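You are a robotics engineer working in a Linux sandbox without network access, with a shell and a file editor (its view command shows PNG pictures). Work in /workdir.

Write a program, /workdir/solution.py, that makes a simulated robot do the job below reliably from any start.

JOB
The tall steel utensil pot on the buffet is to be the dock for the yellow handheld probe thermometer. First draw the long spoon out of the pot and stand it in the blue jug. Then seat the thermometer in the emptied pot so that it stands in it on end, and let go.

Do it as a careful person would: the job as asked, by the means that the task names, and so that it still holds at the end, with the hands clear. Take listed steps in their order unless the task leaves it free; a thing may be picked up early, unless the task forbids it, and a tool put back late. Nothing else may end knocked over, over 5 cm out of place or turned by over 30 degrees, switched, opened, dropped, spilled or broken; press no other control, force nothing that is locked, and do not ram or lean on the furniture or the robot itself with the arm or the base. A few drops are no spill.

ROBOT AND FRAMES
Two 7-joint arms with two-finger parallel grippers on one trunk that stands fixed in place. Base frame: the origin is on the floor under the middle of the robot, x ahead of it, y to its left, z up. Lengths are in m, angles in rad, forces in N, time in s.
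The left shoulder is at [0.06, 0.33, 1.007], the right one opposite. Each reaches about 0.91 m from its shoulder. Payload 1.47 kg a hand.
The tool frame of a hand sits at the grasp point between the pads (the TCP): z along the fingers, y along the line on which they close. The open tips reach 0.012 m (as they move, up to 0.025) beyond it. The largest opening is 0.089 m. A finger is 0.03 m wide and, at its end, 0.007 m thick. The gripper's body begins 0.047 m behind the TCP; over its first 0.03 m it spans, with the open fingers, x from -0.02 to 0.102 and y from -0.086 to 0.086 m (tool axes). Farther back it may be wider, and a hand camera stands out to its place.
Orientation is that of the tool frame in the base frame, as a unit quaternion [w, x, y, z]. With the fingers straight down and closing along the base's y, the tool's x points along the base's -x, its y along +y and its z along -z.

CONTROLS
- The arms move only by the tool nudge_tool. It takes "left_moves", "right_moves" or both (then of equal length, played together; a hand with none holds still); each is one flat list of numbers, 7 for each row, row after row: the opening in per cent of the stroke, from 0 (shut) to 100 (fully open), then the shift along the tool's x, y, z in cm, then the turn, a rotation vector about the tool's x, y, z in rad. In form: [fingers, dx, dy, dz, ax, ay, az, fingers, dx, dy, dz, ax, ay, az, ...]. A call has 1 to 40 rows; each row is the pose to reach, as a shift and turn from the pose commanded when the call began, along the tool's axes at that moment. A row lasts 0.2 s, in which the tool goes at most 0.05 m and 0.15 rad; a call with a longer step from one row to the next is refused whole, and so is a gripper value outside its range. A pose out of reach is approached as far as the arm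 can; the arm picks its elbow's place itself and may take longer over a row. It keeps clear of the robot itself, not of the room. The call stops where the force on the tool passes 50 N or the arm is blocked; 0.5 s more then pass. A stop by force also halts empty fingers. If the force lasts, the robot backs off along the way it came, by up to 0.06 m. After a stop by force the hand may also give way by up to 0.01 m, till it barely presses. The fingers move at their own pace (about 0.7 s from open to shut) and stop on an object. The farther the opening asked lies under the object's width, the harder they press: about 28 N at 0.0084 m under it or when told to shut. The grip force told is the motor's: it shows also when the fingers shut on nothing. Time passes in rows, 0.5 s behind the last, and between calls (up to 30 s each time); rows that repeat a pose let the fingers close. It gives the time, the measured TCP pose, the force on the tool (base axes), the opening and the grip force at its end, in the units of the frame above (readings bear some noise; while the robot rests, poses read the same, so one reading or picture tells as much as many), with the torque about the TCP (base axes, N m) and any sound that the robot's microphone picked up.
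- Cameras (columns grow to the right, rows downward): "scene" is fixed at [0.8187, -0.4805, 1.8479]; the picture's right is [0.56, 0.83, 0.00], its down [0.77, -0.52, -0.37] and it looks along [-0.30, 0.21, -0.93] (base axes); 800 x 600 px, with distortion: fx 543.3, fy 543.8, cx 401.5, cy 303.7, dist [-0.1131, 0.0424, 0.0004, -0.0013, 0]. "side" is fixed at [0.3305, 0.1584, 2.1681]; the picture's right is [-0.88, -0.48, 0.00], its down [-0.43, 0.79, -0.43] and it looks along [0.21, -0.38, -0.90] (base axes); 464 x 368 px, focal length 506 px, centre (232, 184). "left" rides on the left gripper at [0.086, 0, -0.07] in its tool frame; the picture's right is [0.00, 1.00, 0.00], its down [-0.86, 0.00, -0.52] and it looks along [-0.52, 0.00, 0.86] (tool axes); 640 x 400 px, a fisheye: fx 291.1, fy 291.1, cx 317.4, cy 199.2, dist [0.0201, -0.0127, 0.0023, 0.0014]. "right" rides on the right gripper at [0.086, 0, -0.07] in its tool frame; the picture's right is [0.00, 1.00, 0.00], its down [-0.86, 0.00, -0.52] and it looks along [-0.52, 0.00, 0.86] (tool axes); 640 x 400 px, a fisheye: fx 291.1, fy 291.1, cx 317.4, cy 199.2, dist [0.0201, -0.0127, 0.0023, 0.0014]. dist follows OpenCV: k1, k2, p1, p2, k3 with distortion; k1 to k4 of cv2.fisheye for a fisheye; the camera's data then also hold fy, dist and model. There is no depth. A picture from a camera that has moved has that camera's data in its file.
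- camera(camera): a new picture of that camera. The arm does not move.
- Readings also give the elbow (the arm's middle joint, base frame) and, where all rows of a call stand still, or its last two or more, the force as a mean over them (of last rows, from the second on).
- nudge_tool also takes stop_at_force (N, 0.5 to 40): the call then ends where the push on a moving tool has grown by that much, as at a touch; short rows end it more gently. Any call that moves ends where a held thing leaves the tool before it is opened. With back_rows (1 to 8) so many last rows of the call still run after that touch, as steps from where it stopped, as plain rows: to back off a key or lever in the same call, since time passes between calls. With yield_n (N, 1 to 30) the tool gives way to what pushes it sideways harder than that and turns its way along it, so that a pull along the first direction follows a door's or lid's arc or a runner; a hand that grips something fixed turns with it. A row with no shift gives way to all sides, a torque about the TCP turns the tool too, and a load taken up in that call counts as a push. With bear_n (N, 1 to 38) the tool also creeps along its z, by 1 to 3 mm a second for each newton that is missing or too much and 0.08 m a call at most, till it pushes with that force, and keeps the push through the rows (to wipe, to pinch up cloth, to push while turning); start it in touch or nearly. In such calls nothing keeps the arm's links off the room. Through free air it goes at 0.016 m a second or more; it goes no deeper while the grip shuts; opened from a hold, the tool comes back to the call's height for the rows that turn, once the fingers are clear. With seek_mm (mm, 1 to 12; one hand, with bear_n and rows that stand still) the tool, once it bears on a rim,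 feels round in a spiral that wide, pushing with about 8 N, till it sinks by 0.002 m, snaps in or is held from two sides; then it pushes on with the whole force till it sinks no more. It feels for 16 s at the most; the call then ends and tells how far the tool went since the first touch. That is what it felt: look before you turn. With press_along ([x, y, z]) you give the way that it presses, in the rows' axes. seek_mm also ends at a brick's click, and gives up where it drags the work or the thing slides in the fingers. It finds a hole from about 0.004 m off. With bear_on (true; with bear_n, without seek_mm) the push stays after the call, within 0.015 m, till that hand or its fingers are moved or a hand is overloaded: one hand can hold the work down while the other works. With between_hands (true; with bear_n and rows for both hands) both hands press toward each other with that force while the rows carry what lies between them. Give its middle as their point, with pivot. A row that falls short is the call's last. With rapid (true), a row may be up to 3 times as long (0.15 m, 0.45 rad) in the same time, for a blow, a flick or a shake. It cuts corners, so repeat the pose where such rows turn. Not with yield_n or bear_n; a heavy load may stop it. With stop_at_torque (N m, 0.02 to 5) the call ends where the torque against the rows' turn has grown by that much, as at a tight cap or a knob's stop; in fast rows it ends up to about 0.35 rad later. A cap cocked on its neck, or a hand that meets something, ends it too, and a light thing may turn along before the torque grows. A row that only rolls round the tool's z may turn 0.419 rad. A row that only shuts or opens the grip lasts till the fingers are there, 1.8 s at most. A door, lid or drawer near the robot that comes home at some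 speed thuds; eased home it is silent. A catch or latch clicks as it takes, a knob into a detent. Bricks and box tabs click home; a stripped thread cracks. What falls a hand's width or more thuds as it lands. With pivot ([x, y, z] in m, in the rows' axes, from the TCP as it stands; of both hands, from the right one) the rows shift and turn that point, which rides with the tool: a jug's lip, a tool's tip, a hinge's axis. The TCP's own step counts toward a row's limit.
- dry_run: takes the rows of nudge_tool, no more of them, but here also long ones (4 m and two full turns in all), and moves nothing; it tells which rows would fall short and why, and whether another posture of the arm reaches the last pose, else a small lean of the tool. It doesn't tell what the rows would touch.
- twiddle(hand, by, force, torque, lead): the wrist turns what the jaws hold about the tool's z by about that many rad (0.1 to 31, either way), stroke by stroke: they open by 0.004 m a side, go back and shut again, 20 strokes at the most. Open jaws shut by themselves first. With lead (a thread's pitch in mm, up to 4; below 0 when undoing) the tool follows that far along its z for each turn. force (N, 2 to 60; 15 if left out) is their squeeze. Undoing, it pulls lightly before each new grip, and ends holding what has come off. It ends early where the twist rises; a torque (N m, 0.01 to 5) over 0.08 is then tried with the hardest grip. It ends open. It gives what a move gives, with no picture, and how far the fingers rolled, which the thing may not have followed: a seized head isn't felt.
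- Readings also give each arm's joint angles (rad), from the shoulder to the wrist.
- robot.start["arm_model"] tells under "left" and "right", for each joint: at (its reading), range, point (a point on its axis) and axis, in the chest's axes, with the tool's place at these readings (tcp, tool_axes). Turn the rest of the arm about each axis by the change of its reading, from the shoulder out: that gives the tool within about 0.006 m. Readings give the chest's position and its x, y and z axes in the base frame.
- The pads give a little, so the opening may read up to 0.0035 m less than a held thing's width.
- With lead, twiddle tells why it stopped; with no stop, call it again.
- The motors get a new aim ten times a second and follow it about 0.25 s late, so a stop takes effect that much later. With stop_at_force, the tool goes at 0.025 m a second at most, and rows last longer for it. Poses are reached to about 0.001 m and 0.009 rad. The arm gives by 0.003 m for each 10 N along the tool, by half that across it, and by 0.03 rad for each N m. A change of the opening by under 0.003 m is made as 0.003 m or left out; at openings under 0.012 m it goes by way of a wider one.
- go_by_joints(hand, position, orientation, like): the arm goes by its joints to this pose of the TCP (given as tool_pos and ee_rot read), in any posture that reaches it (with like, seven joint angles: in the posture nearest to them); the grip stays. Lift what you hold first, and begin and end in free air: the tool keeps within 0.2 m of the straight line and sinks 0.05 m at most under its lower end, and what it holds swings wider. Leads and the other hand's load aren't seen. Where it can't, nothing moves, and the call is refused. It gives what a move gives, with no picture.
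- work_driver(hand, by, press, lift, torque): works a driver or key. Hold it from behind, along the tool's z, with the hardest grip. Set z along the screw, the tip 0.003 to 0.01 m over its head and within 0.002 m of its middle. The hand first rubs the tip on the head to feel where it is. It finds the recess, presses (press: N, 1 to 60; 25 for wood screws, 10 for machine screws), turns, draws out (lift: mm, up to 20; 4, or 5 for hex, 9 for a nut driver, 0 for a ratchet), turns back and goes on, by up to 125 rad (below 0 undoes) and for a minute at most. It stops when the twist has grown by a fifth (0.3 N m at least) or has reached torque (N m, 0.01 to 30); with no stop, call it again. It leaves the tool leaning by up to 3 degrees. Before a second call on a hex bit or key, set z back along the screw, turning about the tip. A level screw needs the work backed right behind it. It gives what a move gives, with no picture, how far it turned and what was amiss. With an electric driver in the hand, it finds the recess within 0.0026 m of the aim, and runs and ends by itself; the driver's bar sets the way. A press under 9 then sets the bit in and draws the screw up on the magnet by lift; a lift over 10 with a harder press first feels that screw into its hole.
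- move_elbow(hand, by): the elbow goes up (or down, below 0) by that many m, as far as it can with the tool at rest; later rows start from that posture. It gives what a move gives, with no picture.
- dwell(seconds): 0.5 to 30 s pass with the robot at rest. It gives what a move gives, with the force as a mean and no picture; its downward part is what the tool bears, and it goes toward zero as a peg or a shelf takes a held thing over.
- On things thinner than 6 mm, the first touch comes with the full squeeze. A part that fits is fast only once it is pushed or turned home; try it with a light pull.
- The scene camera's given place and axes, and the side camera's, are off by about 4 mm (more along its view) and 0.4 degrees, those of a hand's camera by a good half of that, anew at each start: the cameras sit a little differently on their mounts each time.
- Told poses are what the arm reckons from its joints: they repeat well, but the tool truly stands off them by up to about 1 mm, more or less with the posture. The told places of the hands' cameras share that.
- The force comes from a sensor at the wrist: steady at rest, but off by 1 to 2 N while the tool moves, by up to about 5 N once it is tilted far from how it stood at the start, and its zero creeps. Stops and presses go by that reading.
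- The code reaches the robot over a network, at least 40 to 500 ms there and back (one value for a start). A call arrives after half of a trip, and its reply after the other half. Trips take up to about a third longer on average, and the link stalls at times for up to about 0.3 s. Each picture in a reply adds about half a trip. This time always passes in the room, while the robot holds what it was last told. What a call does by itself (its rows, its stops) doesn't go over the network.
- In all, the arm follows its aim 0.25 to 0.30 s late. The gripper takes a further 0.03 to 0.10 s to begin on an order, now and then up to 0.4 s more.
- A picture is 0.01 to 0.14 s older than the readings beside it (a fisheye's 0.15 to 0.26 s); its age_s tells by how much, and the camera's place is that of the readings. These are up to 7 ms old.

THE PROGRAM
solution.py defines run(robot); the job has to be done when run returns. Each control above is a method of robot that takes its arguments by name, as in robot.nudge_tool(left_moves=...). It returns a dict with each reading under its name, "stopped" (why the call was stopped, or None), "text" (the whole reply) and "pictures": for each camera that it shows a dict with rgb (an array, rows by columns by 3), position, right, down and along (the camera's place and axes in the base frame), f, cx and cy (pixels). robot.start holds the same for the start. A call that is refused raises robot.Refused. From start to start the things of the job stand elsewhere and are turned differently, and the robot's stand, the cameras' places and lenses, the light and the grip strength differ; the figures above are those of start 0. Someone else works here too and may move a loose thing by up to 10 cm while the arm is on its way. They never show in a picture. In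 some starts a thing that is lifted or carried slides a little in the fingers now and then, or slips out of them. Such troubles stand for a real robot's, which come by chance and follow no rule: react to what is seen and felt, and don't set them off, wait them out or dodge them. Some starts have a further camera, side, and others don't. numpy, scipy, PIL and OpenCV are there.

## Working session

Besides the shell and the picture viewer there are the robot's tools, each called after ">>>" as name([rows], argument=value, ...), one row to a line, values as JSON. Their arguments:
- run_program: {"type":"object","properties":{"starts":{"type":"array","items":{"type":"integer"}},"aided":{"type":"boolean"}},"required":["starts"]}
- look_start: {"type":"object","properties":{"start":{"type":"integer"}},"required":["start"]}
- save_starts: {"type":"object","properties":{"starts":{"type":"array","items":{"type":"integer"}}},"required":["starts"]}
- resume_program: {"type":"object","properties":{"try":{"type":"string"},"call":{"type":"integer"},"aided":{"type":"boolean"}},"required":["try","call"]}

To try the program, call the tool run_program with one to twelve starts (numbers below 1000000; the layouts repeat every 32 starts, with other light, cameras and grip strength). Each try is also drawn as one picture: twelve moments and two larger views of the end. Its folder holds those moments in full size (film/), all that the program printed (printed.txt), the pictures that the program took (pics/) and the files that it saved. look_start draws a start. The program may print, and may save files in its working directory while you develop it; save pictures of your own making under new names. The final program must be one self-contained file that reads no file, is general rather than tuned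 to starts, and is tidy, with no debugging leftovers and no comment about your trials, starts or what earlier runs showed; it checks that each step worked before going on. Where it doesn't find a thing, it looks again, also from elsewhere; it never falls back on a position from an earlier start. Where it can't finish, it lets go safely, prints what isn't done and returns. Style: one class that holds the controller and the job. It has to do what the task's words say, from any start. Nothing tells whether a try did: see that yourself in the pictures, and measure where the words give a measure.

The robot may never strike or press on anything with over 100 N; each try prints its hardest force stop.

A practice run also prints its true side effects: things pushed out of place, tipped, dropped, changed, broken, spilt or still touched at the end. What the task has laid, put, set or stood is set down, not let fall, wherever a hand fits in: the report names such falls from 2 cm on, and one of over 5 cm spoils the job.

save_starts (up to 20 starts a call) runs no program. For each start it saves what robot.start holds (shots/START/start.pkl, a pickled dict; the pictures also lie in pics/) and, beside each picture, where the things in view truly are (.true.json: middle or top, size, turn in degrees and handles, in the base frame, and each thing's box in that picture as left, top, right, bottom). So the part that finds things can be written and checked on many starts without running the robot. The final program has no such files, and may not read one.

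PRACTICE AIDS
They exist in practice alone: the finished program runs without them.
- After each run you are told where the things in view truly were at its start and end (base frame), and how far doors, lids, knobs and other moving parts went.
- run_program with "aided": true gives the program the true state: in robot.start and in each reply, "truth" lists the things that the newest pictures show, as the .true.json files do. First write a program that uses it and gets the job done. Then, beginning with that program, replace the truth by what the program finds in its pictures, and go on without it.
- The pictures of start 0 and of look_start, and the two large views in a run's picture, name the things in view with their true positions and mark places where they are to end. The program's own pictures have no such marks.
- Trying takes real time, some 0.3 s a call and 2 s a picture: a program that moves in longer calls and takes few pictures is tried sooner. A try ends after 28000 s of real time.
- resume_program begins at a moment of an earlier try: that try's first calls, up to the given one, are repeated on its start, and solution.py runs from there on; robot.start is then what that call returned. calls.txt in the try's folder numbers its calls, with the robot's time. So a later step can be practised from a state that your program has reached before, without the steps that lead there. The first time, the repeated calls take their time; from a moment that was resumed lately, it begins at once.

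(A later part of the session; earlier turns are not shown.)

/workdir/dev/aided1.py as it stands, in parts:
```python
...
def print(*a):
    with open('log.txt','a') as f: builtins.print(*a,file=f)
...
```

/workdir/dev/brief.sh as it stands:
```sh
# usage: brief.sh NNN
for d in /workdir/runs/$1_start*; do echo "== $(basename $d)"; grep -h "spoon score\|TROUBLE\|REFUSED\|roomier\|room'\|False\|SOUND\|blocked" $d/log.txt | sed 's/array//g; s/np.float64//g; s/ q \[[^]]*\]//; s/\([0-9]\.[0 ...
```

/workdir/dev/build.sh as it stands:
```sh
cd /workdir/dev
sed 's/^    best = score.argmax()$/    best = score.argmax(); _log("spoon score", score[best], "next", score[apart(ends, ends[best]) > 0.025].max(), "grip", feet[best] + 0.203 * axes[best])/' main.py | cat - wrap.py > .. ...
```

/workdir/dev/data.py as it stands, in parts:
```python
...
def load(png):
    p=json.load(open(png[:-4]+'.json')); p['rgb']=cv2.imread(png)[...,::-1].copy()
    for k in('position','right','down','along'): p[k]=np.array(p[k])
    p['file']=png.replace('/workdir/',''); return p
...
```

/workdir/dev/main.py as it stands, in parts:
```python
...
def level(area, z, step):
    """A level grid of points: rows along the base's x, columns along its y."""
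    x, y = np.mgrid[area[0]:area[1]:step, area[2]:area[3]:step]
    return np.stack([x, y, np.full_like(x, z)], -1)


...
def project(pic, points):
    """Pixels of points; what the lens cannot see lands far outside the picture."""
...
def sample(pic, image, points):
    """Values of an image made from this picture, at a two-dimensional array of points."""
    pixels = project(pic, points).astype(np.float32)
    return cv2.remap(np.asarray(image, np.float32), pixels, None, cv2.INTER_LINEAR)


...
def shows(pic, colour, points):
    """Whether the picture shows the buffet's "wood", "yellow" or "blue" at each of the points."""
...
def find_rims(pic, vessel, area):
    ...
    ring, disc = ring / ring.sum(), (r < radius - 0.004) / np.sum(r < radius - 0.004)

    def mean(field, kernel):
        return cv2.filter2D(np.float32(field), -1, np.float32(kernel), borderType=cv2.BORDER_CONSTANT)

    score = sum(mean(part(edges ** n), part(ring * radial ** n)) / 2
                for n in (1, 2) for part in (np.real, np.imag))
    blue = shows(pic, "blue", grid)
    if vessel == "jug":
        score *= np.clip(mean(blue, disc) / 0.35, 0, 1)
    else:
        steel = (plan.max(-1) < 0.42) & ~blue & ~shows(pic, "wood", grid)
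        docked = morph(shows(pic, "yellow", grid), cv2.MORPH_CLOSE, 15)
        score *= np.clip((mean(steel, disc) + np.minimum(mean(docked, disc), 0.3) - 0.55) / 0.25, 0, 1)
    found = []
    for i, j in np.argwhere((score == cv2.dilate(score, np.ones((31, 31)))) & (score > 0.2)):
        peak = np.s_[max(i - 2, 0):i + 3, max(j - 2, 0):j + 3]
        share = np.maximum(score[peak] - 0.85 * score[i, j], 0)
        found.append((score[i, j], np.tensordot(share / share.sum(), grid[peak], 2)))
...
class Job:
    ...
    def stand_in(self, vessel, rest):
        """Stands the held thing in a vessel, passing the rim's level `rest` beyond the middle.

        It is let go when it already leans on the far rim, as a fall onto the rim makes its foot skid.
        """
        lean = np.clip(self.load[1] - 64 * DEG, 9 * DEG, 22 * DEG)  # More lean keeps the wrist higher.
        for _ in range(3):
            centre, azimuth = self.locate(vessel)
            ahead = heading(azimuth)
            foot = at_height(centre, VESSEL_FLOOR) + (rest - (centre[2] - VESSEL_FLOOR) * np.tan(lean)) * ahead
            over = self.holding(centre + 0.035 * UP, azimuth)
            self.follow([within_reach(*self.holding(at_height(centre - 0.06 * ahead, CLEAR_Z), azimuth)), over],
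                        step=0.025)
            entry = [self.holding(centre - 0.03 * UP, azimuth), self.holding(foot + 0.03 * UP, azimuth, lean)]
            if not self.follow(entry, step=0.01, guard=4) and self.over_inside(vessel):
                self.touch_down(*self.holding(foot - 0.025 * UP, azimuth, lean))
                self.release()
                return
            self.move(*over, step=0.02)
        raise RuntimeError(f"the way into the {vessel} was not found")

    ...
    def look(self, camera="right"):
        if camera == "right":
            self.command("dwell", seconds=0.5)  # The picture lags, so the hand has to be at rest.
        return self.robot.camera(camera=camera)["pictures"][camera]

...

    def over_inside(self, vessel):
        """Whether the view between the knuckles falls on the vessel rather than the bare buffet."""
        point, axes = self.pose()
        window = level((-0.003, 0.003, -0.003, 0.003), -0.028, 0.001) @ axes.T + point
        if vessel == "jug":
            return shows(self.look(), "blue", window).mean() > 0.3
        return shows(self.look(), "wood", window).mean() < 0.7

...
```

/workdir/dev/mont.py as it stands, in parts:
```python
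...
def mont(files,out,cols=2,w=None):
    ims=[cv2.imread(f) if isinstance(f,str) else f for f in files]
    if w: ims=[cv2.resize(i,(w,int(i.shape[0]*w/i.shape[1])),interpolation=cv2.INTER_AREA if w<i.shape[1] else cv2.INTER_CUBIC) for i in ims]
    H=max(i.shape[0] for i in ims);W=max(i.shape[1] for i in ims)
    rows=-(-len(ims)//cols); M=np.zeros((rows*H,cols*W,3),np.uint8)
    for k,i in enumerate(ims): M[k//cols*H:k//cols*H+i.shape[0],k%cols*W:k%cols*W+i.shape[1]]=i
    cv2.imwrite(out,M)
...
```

```bash
cd /workdir/dev && cat > t_in.py <<'E'
import sys; from data import *; from main import *; from mont import mont
fs=['010_start16/pics/051_right.png','010_start16/pics/132_right.png','010_start6/pics/051_right.png','010_start7/pics/051_right.png']
ims=[]
for f in fs:
    p=load('/workdir/runs/'+f)
    # tool pose from the camera
    y=p['right']; al=p['along']; dn=p['down']
    x=-0.52*al-0.86*dn; z=0.86*al-0.52*dn; x/=np.linalg.norm(x); z/=np.linalg.norm(z)
    axes=np.column_stack([x,y,z]); point=p['position']-axes@np.array([0.086,0,-0.07])
    window = level((-0.003, 0.003, -0.003, 0.003), -0.028, 0.001) @ axes.T + point
    im=p['rgb'][...,::-1].copy()
    px=project(p,window).reshape(-1,2)
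    print(f,shows(p,'blue',window).mean(), sample(p,p['rgb'],window).mean((0,1)))
    cv2.rectangle(im,tuple(np.int32(px.min(0))),tuple(np.int32(px.max(0))),(0,0,255),1)
    ims.append(im)
mont(ims,'/workdir/a.png',2)
E
python3 t_in.py
```

```text
010_start16/pics/051_right.png 0.027777777777777776 [2.926 3.14  6.877]
010_start16/pics/132_right.png 0.0 [105.379  63.939  13.794]
010_start6/pics/051_right.png 1.0 [ 6.811 17.771 42.028]Traceback (most recent call last):
  File "/workdir/dev/t_in.py", line 5, in <module>
    p=load('/workdir/runs/'+f)
  File "/workdir/dev/data.py", line 4, in load
    p=json.load(open(png[:-4]+'.json')); p['rgb']=cv2.imread(png)[...,::-1].copy()
                ~~~~^^^^^^^^^^^^^^^^^^
FileNotFoundError: [Errno 2] No such file or directory: '/workdir/runs/010_start7/pics/051_right.json'
```

View /workdir/a.png

```text
The path /workdir/a.png does not exist. Please provide a valid path.
```

```bash
cd /workdir/dev && ls ../runs/010_start7/pics ../runs/010_start13/pics | grep right.png | tr '\n' ' '; sed -i "s#^fs=.*#fs=['010_start16/pics/051_right.png','010_start16/pics/137_right.png','010_start6/pics/051_right.png','010_start13/pics/049_right.png']#" t_in.py; python3 t_in.py
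```

```text
000_right.png 006_right.png 010_right.png 014_right.png 017_right.png 021_right.png 026_right.png 038_right.png 043_right.png 048_right.png 054_right.png 060_right.png 071_right.png 075_right.png 078_right.png 082_right.png 087_right.png 091_right.png 095_right.png 098_right.png 000_right.png 006_right.png 011_right.png 015_right.png 018_right.png 022_right.png 027_right.png 039_right.png 044_right.png 050_right.png 061_right.png 065_right.png 068_right.png 071_right.png 076_right.png 081_right.png 085_right.png 088_right.png 010_start16/pics/051_right.png 0.027777777777777776 [2.926 3.14  6.877]
010_start16/pics/137_right.png 0.3055555555555556 [ 3.298  4.783 11.046]
010_start6/pics/051_right.png 1.0 [ 6.811 17.771 42.028]Traceback (most recent call last):
  File "/workdir/dev/t_in.py", line 5, in <module>
    p=load('/workdir/runs/'+f)
  File "/workdir/dev/data.py", line 4, in load
    p=json.load(open(png[:-4]+'.json')); p['rgb']=cv2.imread(png)[...,::-1].copy()
                ~~~~^^^^^^^^^^^^^^^^^^
FileNotFoundError: [Errno 2] No such file or directory: '/workdir/runs/010_start13/pics/049_right.json'
```

```bash
cd /workdir/dev && sed -i "s#049_right#048_right#" t_in.py; python3 t_in.py
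```

```text
010_start16/pics/051_right.png 0.027777777777777776 [2.926 3.14  6.877]
010_start16/pics/137_right.png 0.3055555555555556 [ 3.298  4.783 11.046]
010_start6/pics/051_right.png 1.0 [ 6.811 17.771 42.028]
010_start13/pics/048_right.png 0.3611111111111111 [ 1.465  2.784 10.157]
```

View /workdir/a.png

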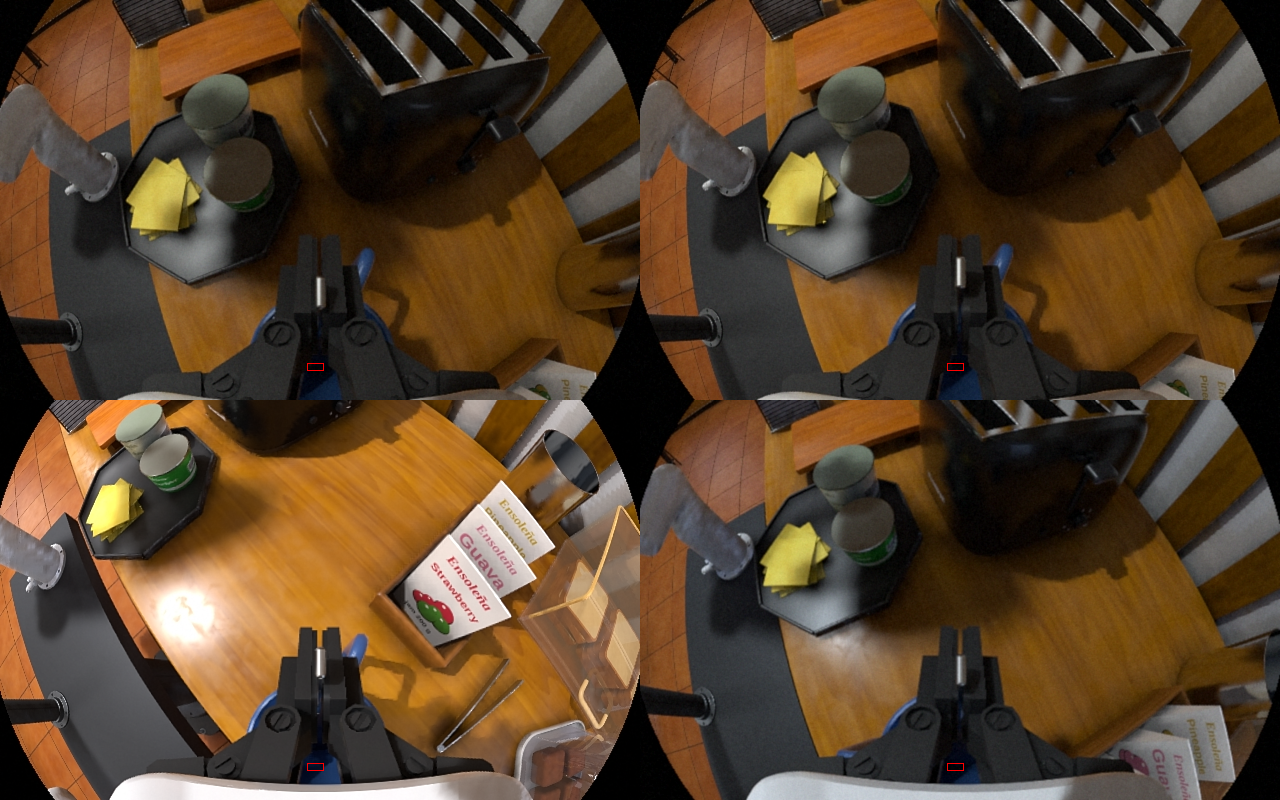

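```bash
cd /workdir && python3 - <<'E'
p='dev/main.py'; s=open(p).read()
s=s.replace('''    def over_inside(self, vessel):
        """Whether the view between the knuckles falls on the vessel rather than the bare buffet."""''','''    def over_vessel(self):
        """Whether the view between the knuckles falls into a vessel rather than on the bare buffet."""''')
s=s.replace('''        if vessel == "jug":
            return shows(self.look(), "blue", window).mean() > 0.3
''','')
s=s.replace('self.over_inside(vessel)','self.over_vessel()')
open(p,'w').write(s)
E
sed -i 's/over_inside/over_vessel/' dev/wrap.py; sh dev/build.sh; python3 -c "
import ast,sys; ast.parse(open('solution.py').read())"; tail -3 runs/010_start6/calls.txt
```

```text
72 117.9 s go_by_joints
73 119.2 s dwell
74 119.6 s camera
```

>>> run_program(starts=[7], aided=true)

```text
start 7: the program ran to its end; ended at 187 s after 120 calls; force stops 0; side effects: none; picture: runs/011_start7/film.png
truly, at the start (base frame, m): long spoon middle [0.76, -0.126, 1.02], turned 99.0 degrees; spare jug top [0.568, -0.185, 0.905], turned 6.0 degrees; probe thermometer middle [0.45, -0.37, 0.909], turned 10.0 degrees; margarine tub lid middle [0.518, 0.069, 0.961], turned -66.0 degrees; cheese slice middle [0.399, 0.089, 0.927], turned 66.0 degrees; cheese slice middle [0.401, 0.087, 0.918], turned -12.0 degrees; cheese slice middle [0.399, 0.109, 0.924], turned 40.0 degrees; cheese slice middle [0.411, 0.1, 0.921], turned 14.0 degrees; cheese slice middle [0.397, 0.107, 0.915], turned -38.0 degrees; cheese slice middle [0.403, 0.087, 0.909], turned -90.0 degrees; cream cheese tub lid middle [0.518, 0.164, 0.981], turned -75.0 degrees; cheese slice middle [0.41, 0.104, 0.912], turned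 -64.0 degrees; margarine tub middle [0.518, 0.069, 0.933], turned -66.0 degrees; cheese platter middle [0.458, 0.104, 0.908], turned -90.0 degrees; cream cheese tub middle [0.518, 0.164, 0.943], turned -75.0 degrees; thermometer button middle [0.366, -0.386, 0.921], slid to -0.0 (shut 0.0, open 0.003)
truly, at the end (base frame, m): long spoon middle [0.599, -0.168, 1.021], turned 31.0 degrees; spare jug top [0.568, -0.185, 0.905], turned 6.0 degrees; probe thermometer middle [0.787, -0.128, 1.013], turned -114.0 degrees; utensil pot top [0.768, -0.152, 0.904], turned 71.0 degrees; enamel jug middle [0.545, -0.188, 0.975], turned 6.0 degrees; cream cheese tub lid middle [0.518, 0.164, 0.981], turned -75.0 degrees; jam pouch middle [0.641, -0.339, 0.977], turned -96.0 degrees; cheese slice middle [0.399, 0.109, 0.924], turned 40.0 degrees; cheese slice middle [0.399, 0.089, 0.927], turned 66.0 degrees; thermometer button middle [0.785, -0.127, 1.099], slid to -0.0 (shut 0.0, open 0.003); cheese slice middle [0.411, 0.1, 0.921], turned 14.0 degrees; cheese slice middle [0.397, 0.107, 0.915], turned -38.0 degrees; cheese slice middle [0.401, 0.087, 0.918], turned -12.0 degrees; cheese slice middle [0.41, 0.104, 0.912], turned -64.0 degrees; cheese slice middle [0.403, 0.087, 0.909], turned -90.0 degrees; jam pouch middle [0.693, -0.339, 0.977], turned -96.0 degrees
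truly, parts that move: thermometer button slides from 0 (shut) to 3 (open) mm: -0 at the start, -0 to -0 on the way, -0 at the end; toaster lever slides from 0 (shut) to 76 (open) mm: -0 at the start, -0 to -0 on the way, -0 at the end; toaster browning dial turns from 0 (shut) to 250 (open) degrees: 100 at the start, 100 to 100 on the way, 100 at the end; toaster cancel button slides from 0 (shut) to 2 (open) mm: -0 at the start, -0 to -0 on the way, -0 at the end; bread tongs arm turns from 0 (shut) to 14 (open) degrees: -0 at the start, -0 to -0 on the way, -0 at the end
```

View /workdir/runs/011_start7/film.png

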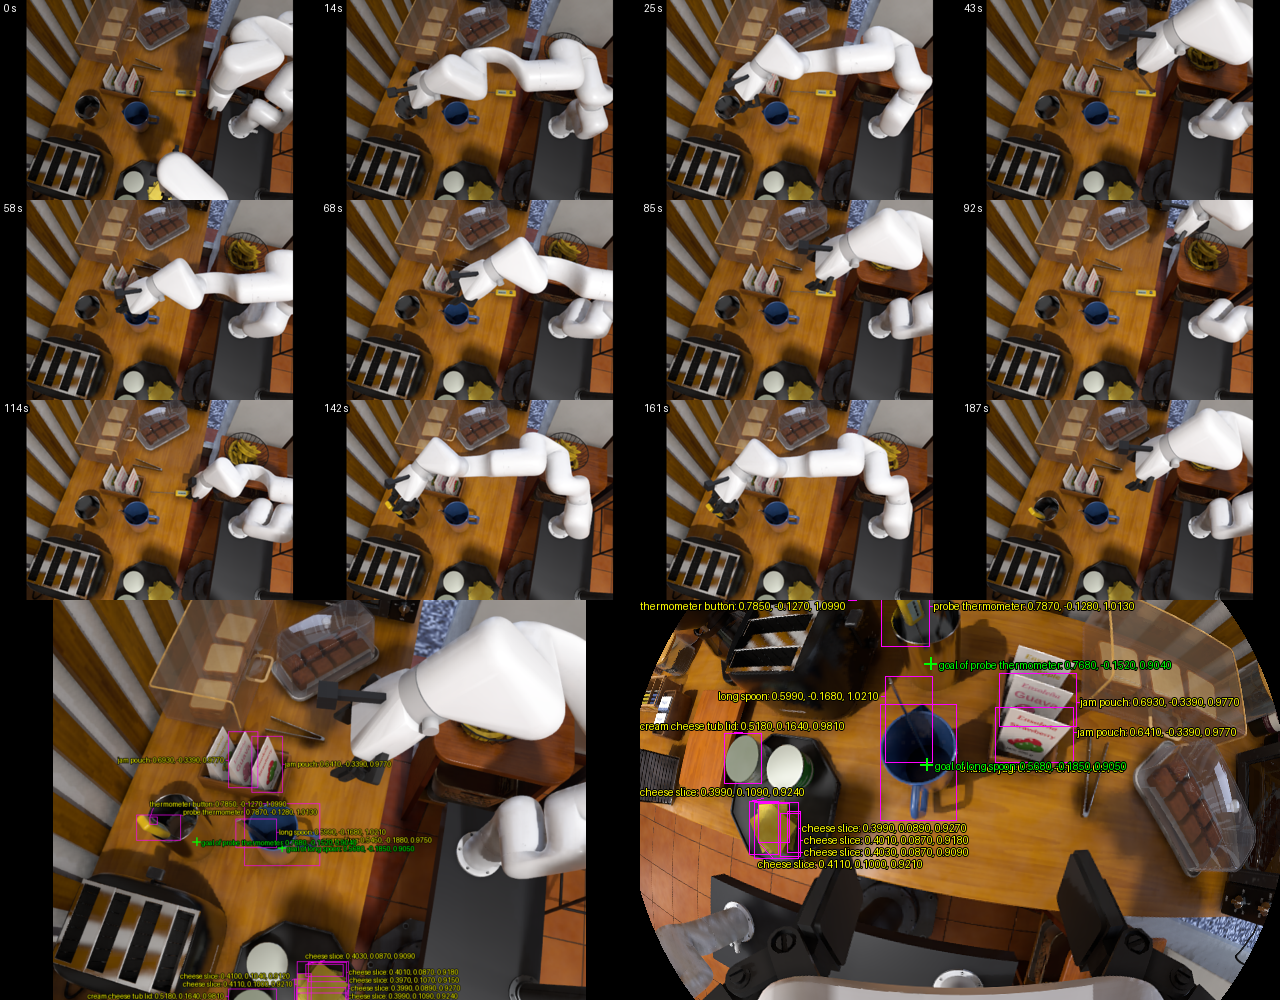

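```bash
cd /workdir && sh dev/brief.sh 011; sed -n '/> dock_thermometer/,$p' runs/011_start7/log.txt | sed "s/ q \[[^]]*\]//; s/('long spoon', [^)]*)//" | cut -c1-170 | sed -n '12,90p'
```

```text
== 011_start7
spoon score 0.493 next 0.215 grip [ 0.759 -0.113 1.104]
spoon score 0.361 next 0.149 grip [ 0.609 -0.164 1.105]
< survey_thermometer [] ((([ 0.389, -0.383, 0.9 ]), 0.188), 'room', (0.0), (0.35))
< roomier_lie [] (([ 0.454 , -0.377, 0.9 ]), (0.681))
71    camera right [, ('probe thermometer', [0.45, -0.37, 0.909], 10.0, 0)]
72    go_by  t 94.7 [0.3597, -0.3767, 1.2353] F [0.4, 0.2, 0.2] gap 0.0884 0.1 elb 1.257  
74    camera right [, ('probe thermometer', [0.45, -0.37, 0.909], 10.0, 0)]
< find_lying_thermometer [] (array([ 0.3891, -0.3831,  0.9   ]), 0.1882219060975765)
< survey_thermometer [] ((array([ 0.3891, -0.3831,  0.9   ]), 0.1882219060975765), 'room', np.float64(0.0), np.float64(0.35))
> take_thermometer []
75    go_by  t 100.0 [0.3645, -0.3876, 1.2355] F [0.0, 0.0, -0.1] gap 0.0884 0.1 elb 1.2681  
76    nudge  t 101.7 [0.3638, -0.3881, 1.0699] F [-0.2, 0.1, 0.1] gap 0.0556 0.1 elb 1.238  
78    camera right [, ('probe thermometer', [0.45, -0.37, 0.909], 10.0, 0)]
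79    nudge 4 t 107.6 [0.3689, -0.382, 0.97] F [0.1, 0.2, 0.4] gap 0.0556 0.1 elb 1.2429  
81    camera right [, ('probe thermometer', [0.45, -0.37, 0.909], 10.0, 0)]
< still_lies [] True
82    nudge 4 t 111.2 [0.3696, -0.3812, 0.9299] F [0.4, 0.2, -0.1] gap 0.0556 0.1 elb 1.2519  
83    nudge  t 112.6 [0.3695, -0.3811, 0.9295] F [0.4, 0.2, 0.2] gap 0.032 19.2 elb 1.2519  
84    nudge  t 113.7 [0.3695, -0.3812, 0.9295] F [0.1, 0.2, 0.3] gap 0.032 23.9 elb 1.2519  
< roomier_lie [] (array([ 0.454 , -0.3771,  0.9   ]), np.float64(0.6816489082768815))
85    nudge  t 118.3 [0.4348, -0.393, 0.9554] F [0.1, 0.0, -0.3] gap 0.032 23.1 elb 1.2941  
86    nudge  t 121.5 [0.434, -0.3934, 1.1852] F [0.3, 0.1, -0.6] gap 0.032 23.6 elb 1.2929  
< take_thermometer [] True
> stand_in ['pot']
> locate ['pot']
87    nudge  t 130.1 [0.5905, -0.2996, 1.3406] F [-0.1, -0.2, -0.6] gap 0.032 24.1 elb 1.281  
89    camera right [, ('probe thermometer', [0.578, -0.317, 1.258], -125.0, 61)]
< find_rims ['pot'] [(0.68, array([ 0.7664, -0.1603])), (0.21, array([ 0.7683, -0.0478]))]
< locate ['pot'] (array([ 0.7664, -0.1632,  1.06  ]), np.float64(0.96485360445807))
90    nudge  t 134.3 [0.7546, -0.1794, 1.2903] F [0.4, 0.1, -0.8] gap 0.032 23.6 elb 1.2569  
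91    nudge 4 t 141.9 [0.7796, -0.146, 1.1376] F [0.5, 0.5, 0.2] gap 0.032 24.0 elb 1.2429 STOP stopped in row 18 (right hand): the force on the tool changed by as much a
92    nudge  t 144.1 [0.7557, -0.1813, 1.2891] F [0.3, 0.1, -1.1] gap 0.032 23.5 elb 1.257  
> locate ['pot']
93    nudge  t 145.9 [0.7407, -0.1847, 1.3595] F [0.1, 0.5, -0.9] gap 0.032 23.6 elb 1.247  
94    nudge  t 148.9 [0.5906, -0.2998, 1.3413] F [0.3, -0.2, -0.7] gap 0.032 23.5 elb 1.2821  
96    camera right [, ('probe thermometer', [0.579, -0.317, 1.255], -124.0, 62)]
< find_rims ['pot'] [(0.69, array([ 0.7669, -0.1601]))]
< locate ['pot'] (array([ 0.7664, -0.1632,  1.06  ]), np.float64(0.96485360445807))
97    nudge  t 153.8 [0.7547, -0.1817, 1.2888] F [0.4, 0.1, -1.2] gap 0.032 23.5 elb 1.258  
98    nudge 4 t 161.2 [0.7807, -0.1415, 1.1292] F [-0.8, -0.3, -0.3] gap 0.032 23.7 elb 1.2392  
> over_vessel []
100    camera right [, ('probe thermometer', [0.787, -0.13, 1.039], -128.0, 84)]
< over_vessel [] True
> touch_down []
101    nudge 2 t 166.1 [0.7809, -0.1426, 1.1045] F [0.8, -0.2, 0.6] gap 0.032 23.6 elb 1.239 STOP stopped in row 15 (right hand): the force on the tool changed by as much
102    nudge 2 t 167.2 [0.7808, -0.1427, 1.1045] F [0.7, 0.0, 0.6] gap 0.032 23.2 elb 1.239 STOP stopped in row 3 (right hand): the force on the tool changed by as much a
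> release []
103    nudge  t 168.6 [0.7808, -0.1427, 1.1045] F [0.6, -0.1, 0.1] gap 0.06 0.2 elb 1.239  
104    nudge  t 171.0 [0.7459, -0.1924, 1.1377] F [0.0, -0.1, -0.2] gap 0.06 0.1 elb 1.265  
> locate ['pot']
105    nudge  t 172.4 [0.7463, -0.1915, 1.2159] F [0.2, 0.0, -0.1] gap 0.06 0.1 elb 1.263  
106    nudge  t 173.6 [0.7464, -0.1916, 1.2154] F [0.3, 0.0, -0.4] gap 0.0887 0.0 elb 1.2642  
107    go_by  t 175.0 [0.6702, -0.2952, 1.27] F [-0.3, 0.6, -0.3] gap 0.0887 0.0 elb 1.2601  
109    camera right [, ('probe thermometer', [0.787, -0.128, 1.013], -114.0, 83)]
< find_rims ['pot'] [(0.55, array([ 0.7688, -0.1556])), (0.21, array([ 0.7302, -0.1002]))]
< locate ['pot'] (array([ 0.7688, -0.1556,  1.06  ]), np.float64(0.9743192529092566))
110    nudge  t 177.8 [0.7159, -0.1814, 1.1929] F [0.1, -0.2, -0.2] gap 0.0887 0.1 elb 1.2749  
112    camera right [, ('probe thermometer', [0.787, -0.128, 1.013], -114.0, 83)]
< find_rims ['pot'] [(0.65, array([ 0.7692, -0.1534]))]
113    nudge  t 180.1 [0.736, -0.1978, 1.1958] F [-0.1, 0.3, 0.5] gap 0.0887 0.1 elb 1.2321  
115    camera right [, ('probe thermometer', [0.787, -0.128, 1.013], -114.0, 83)]
< find_rims ['pot'] [(0.72, array([ 0.7699, -0.1542]))]
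116    nudge  t 182.6 [0.7011, -0.2248, 1.1915] F [0.2, -0.3, 0.0] gap 0.0887 0.0 elb 1.234  
118    camera right [, ('probe thermometer', [0.787, -0.128, 1.013], -114.0, 83)]
< find_rims ['pot'] [(0.59, array([ 0.7683, -0.1551]))]
< thermometer_stands [] True
119    nudge  t 185.1 [0.6864, -0.2269, 1.2154] F [0.3, 0.3, -0.2] gap 0.0887 0.0 elb 1.239  
120    go_by  t 187.1 [0.4534, -0.2608, 1.2998] F [0.2, 0.1, 0.0] gap 0.0887 0.1 elb 1.2841  
```

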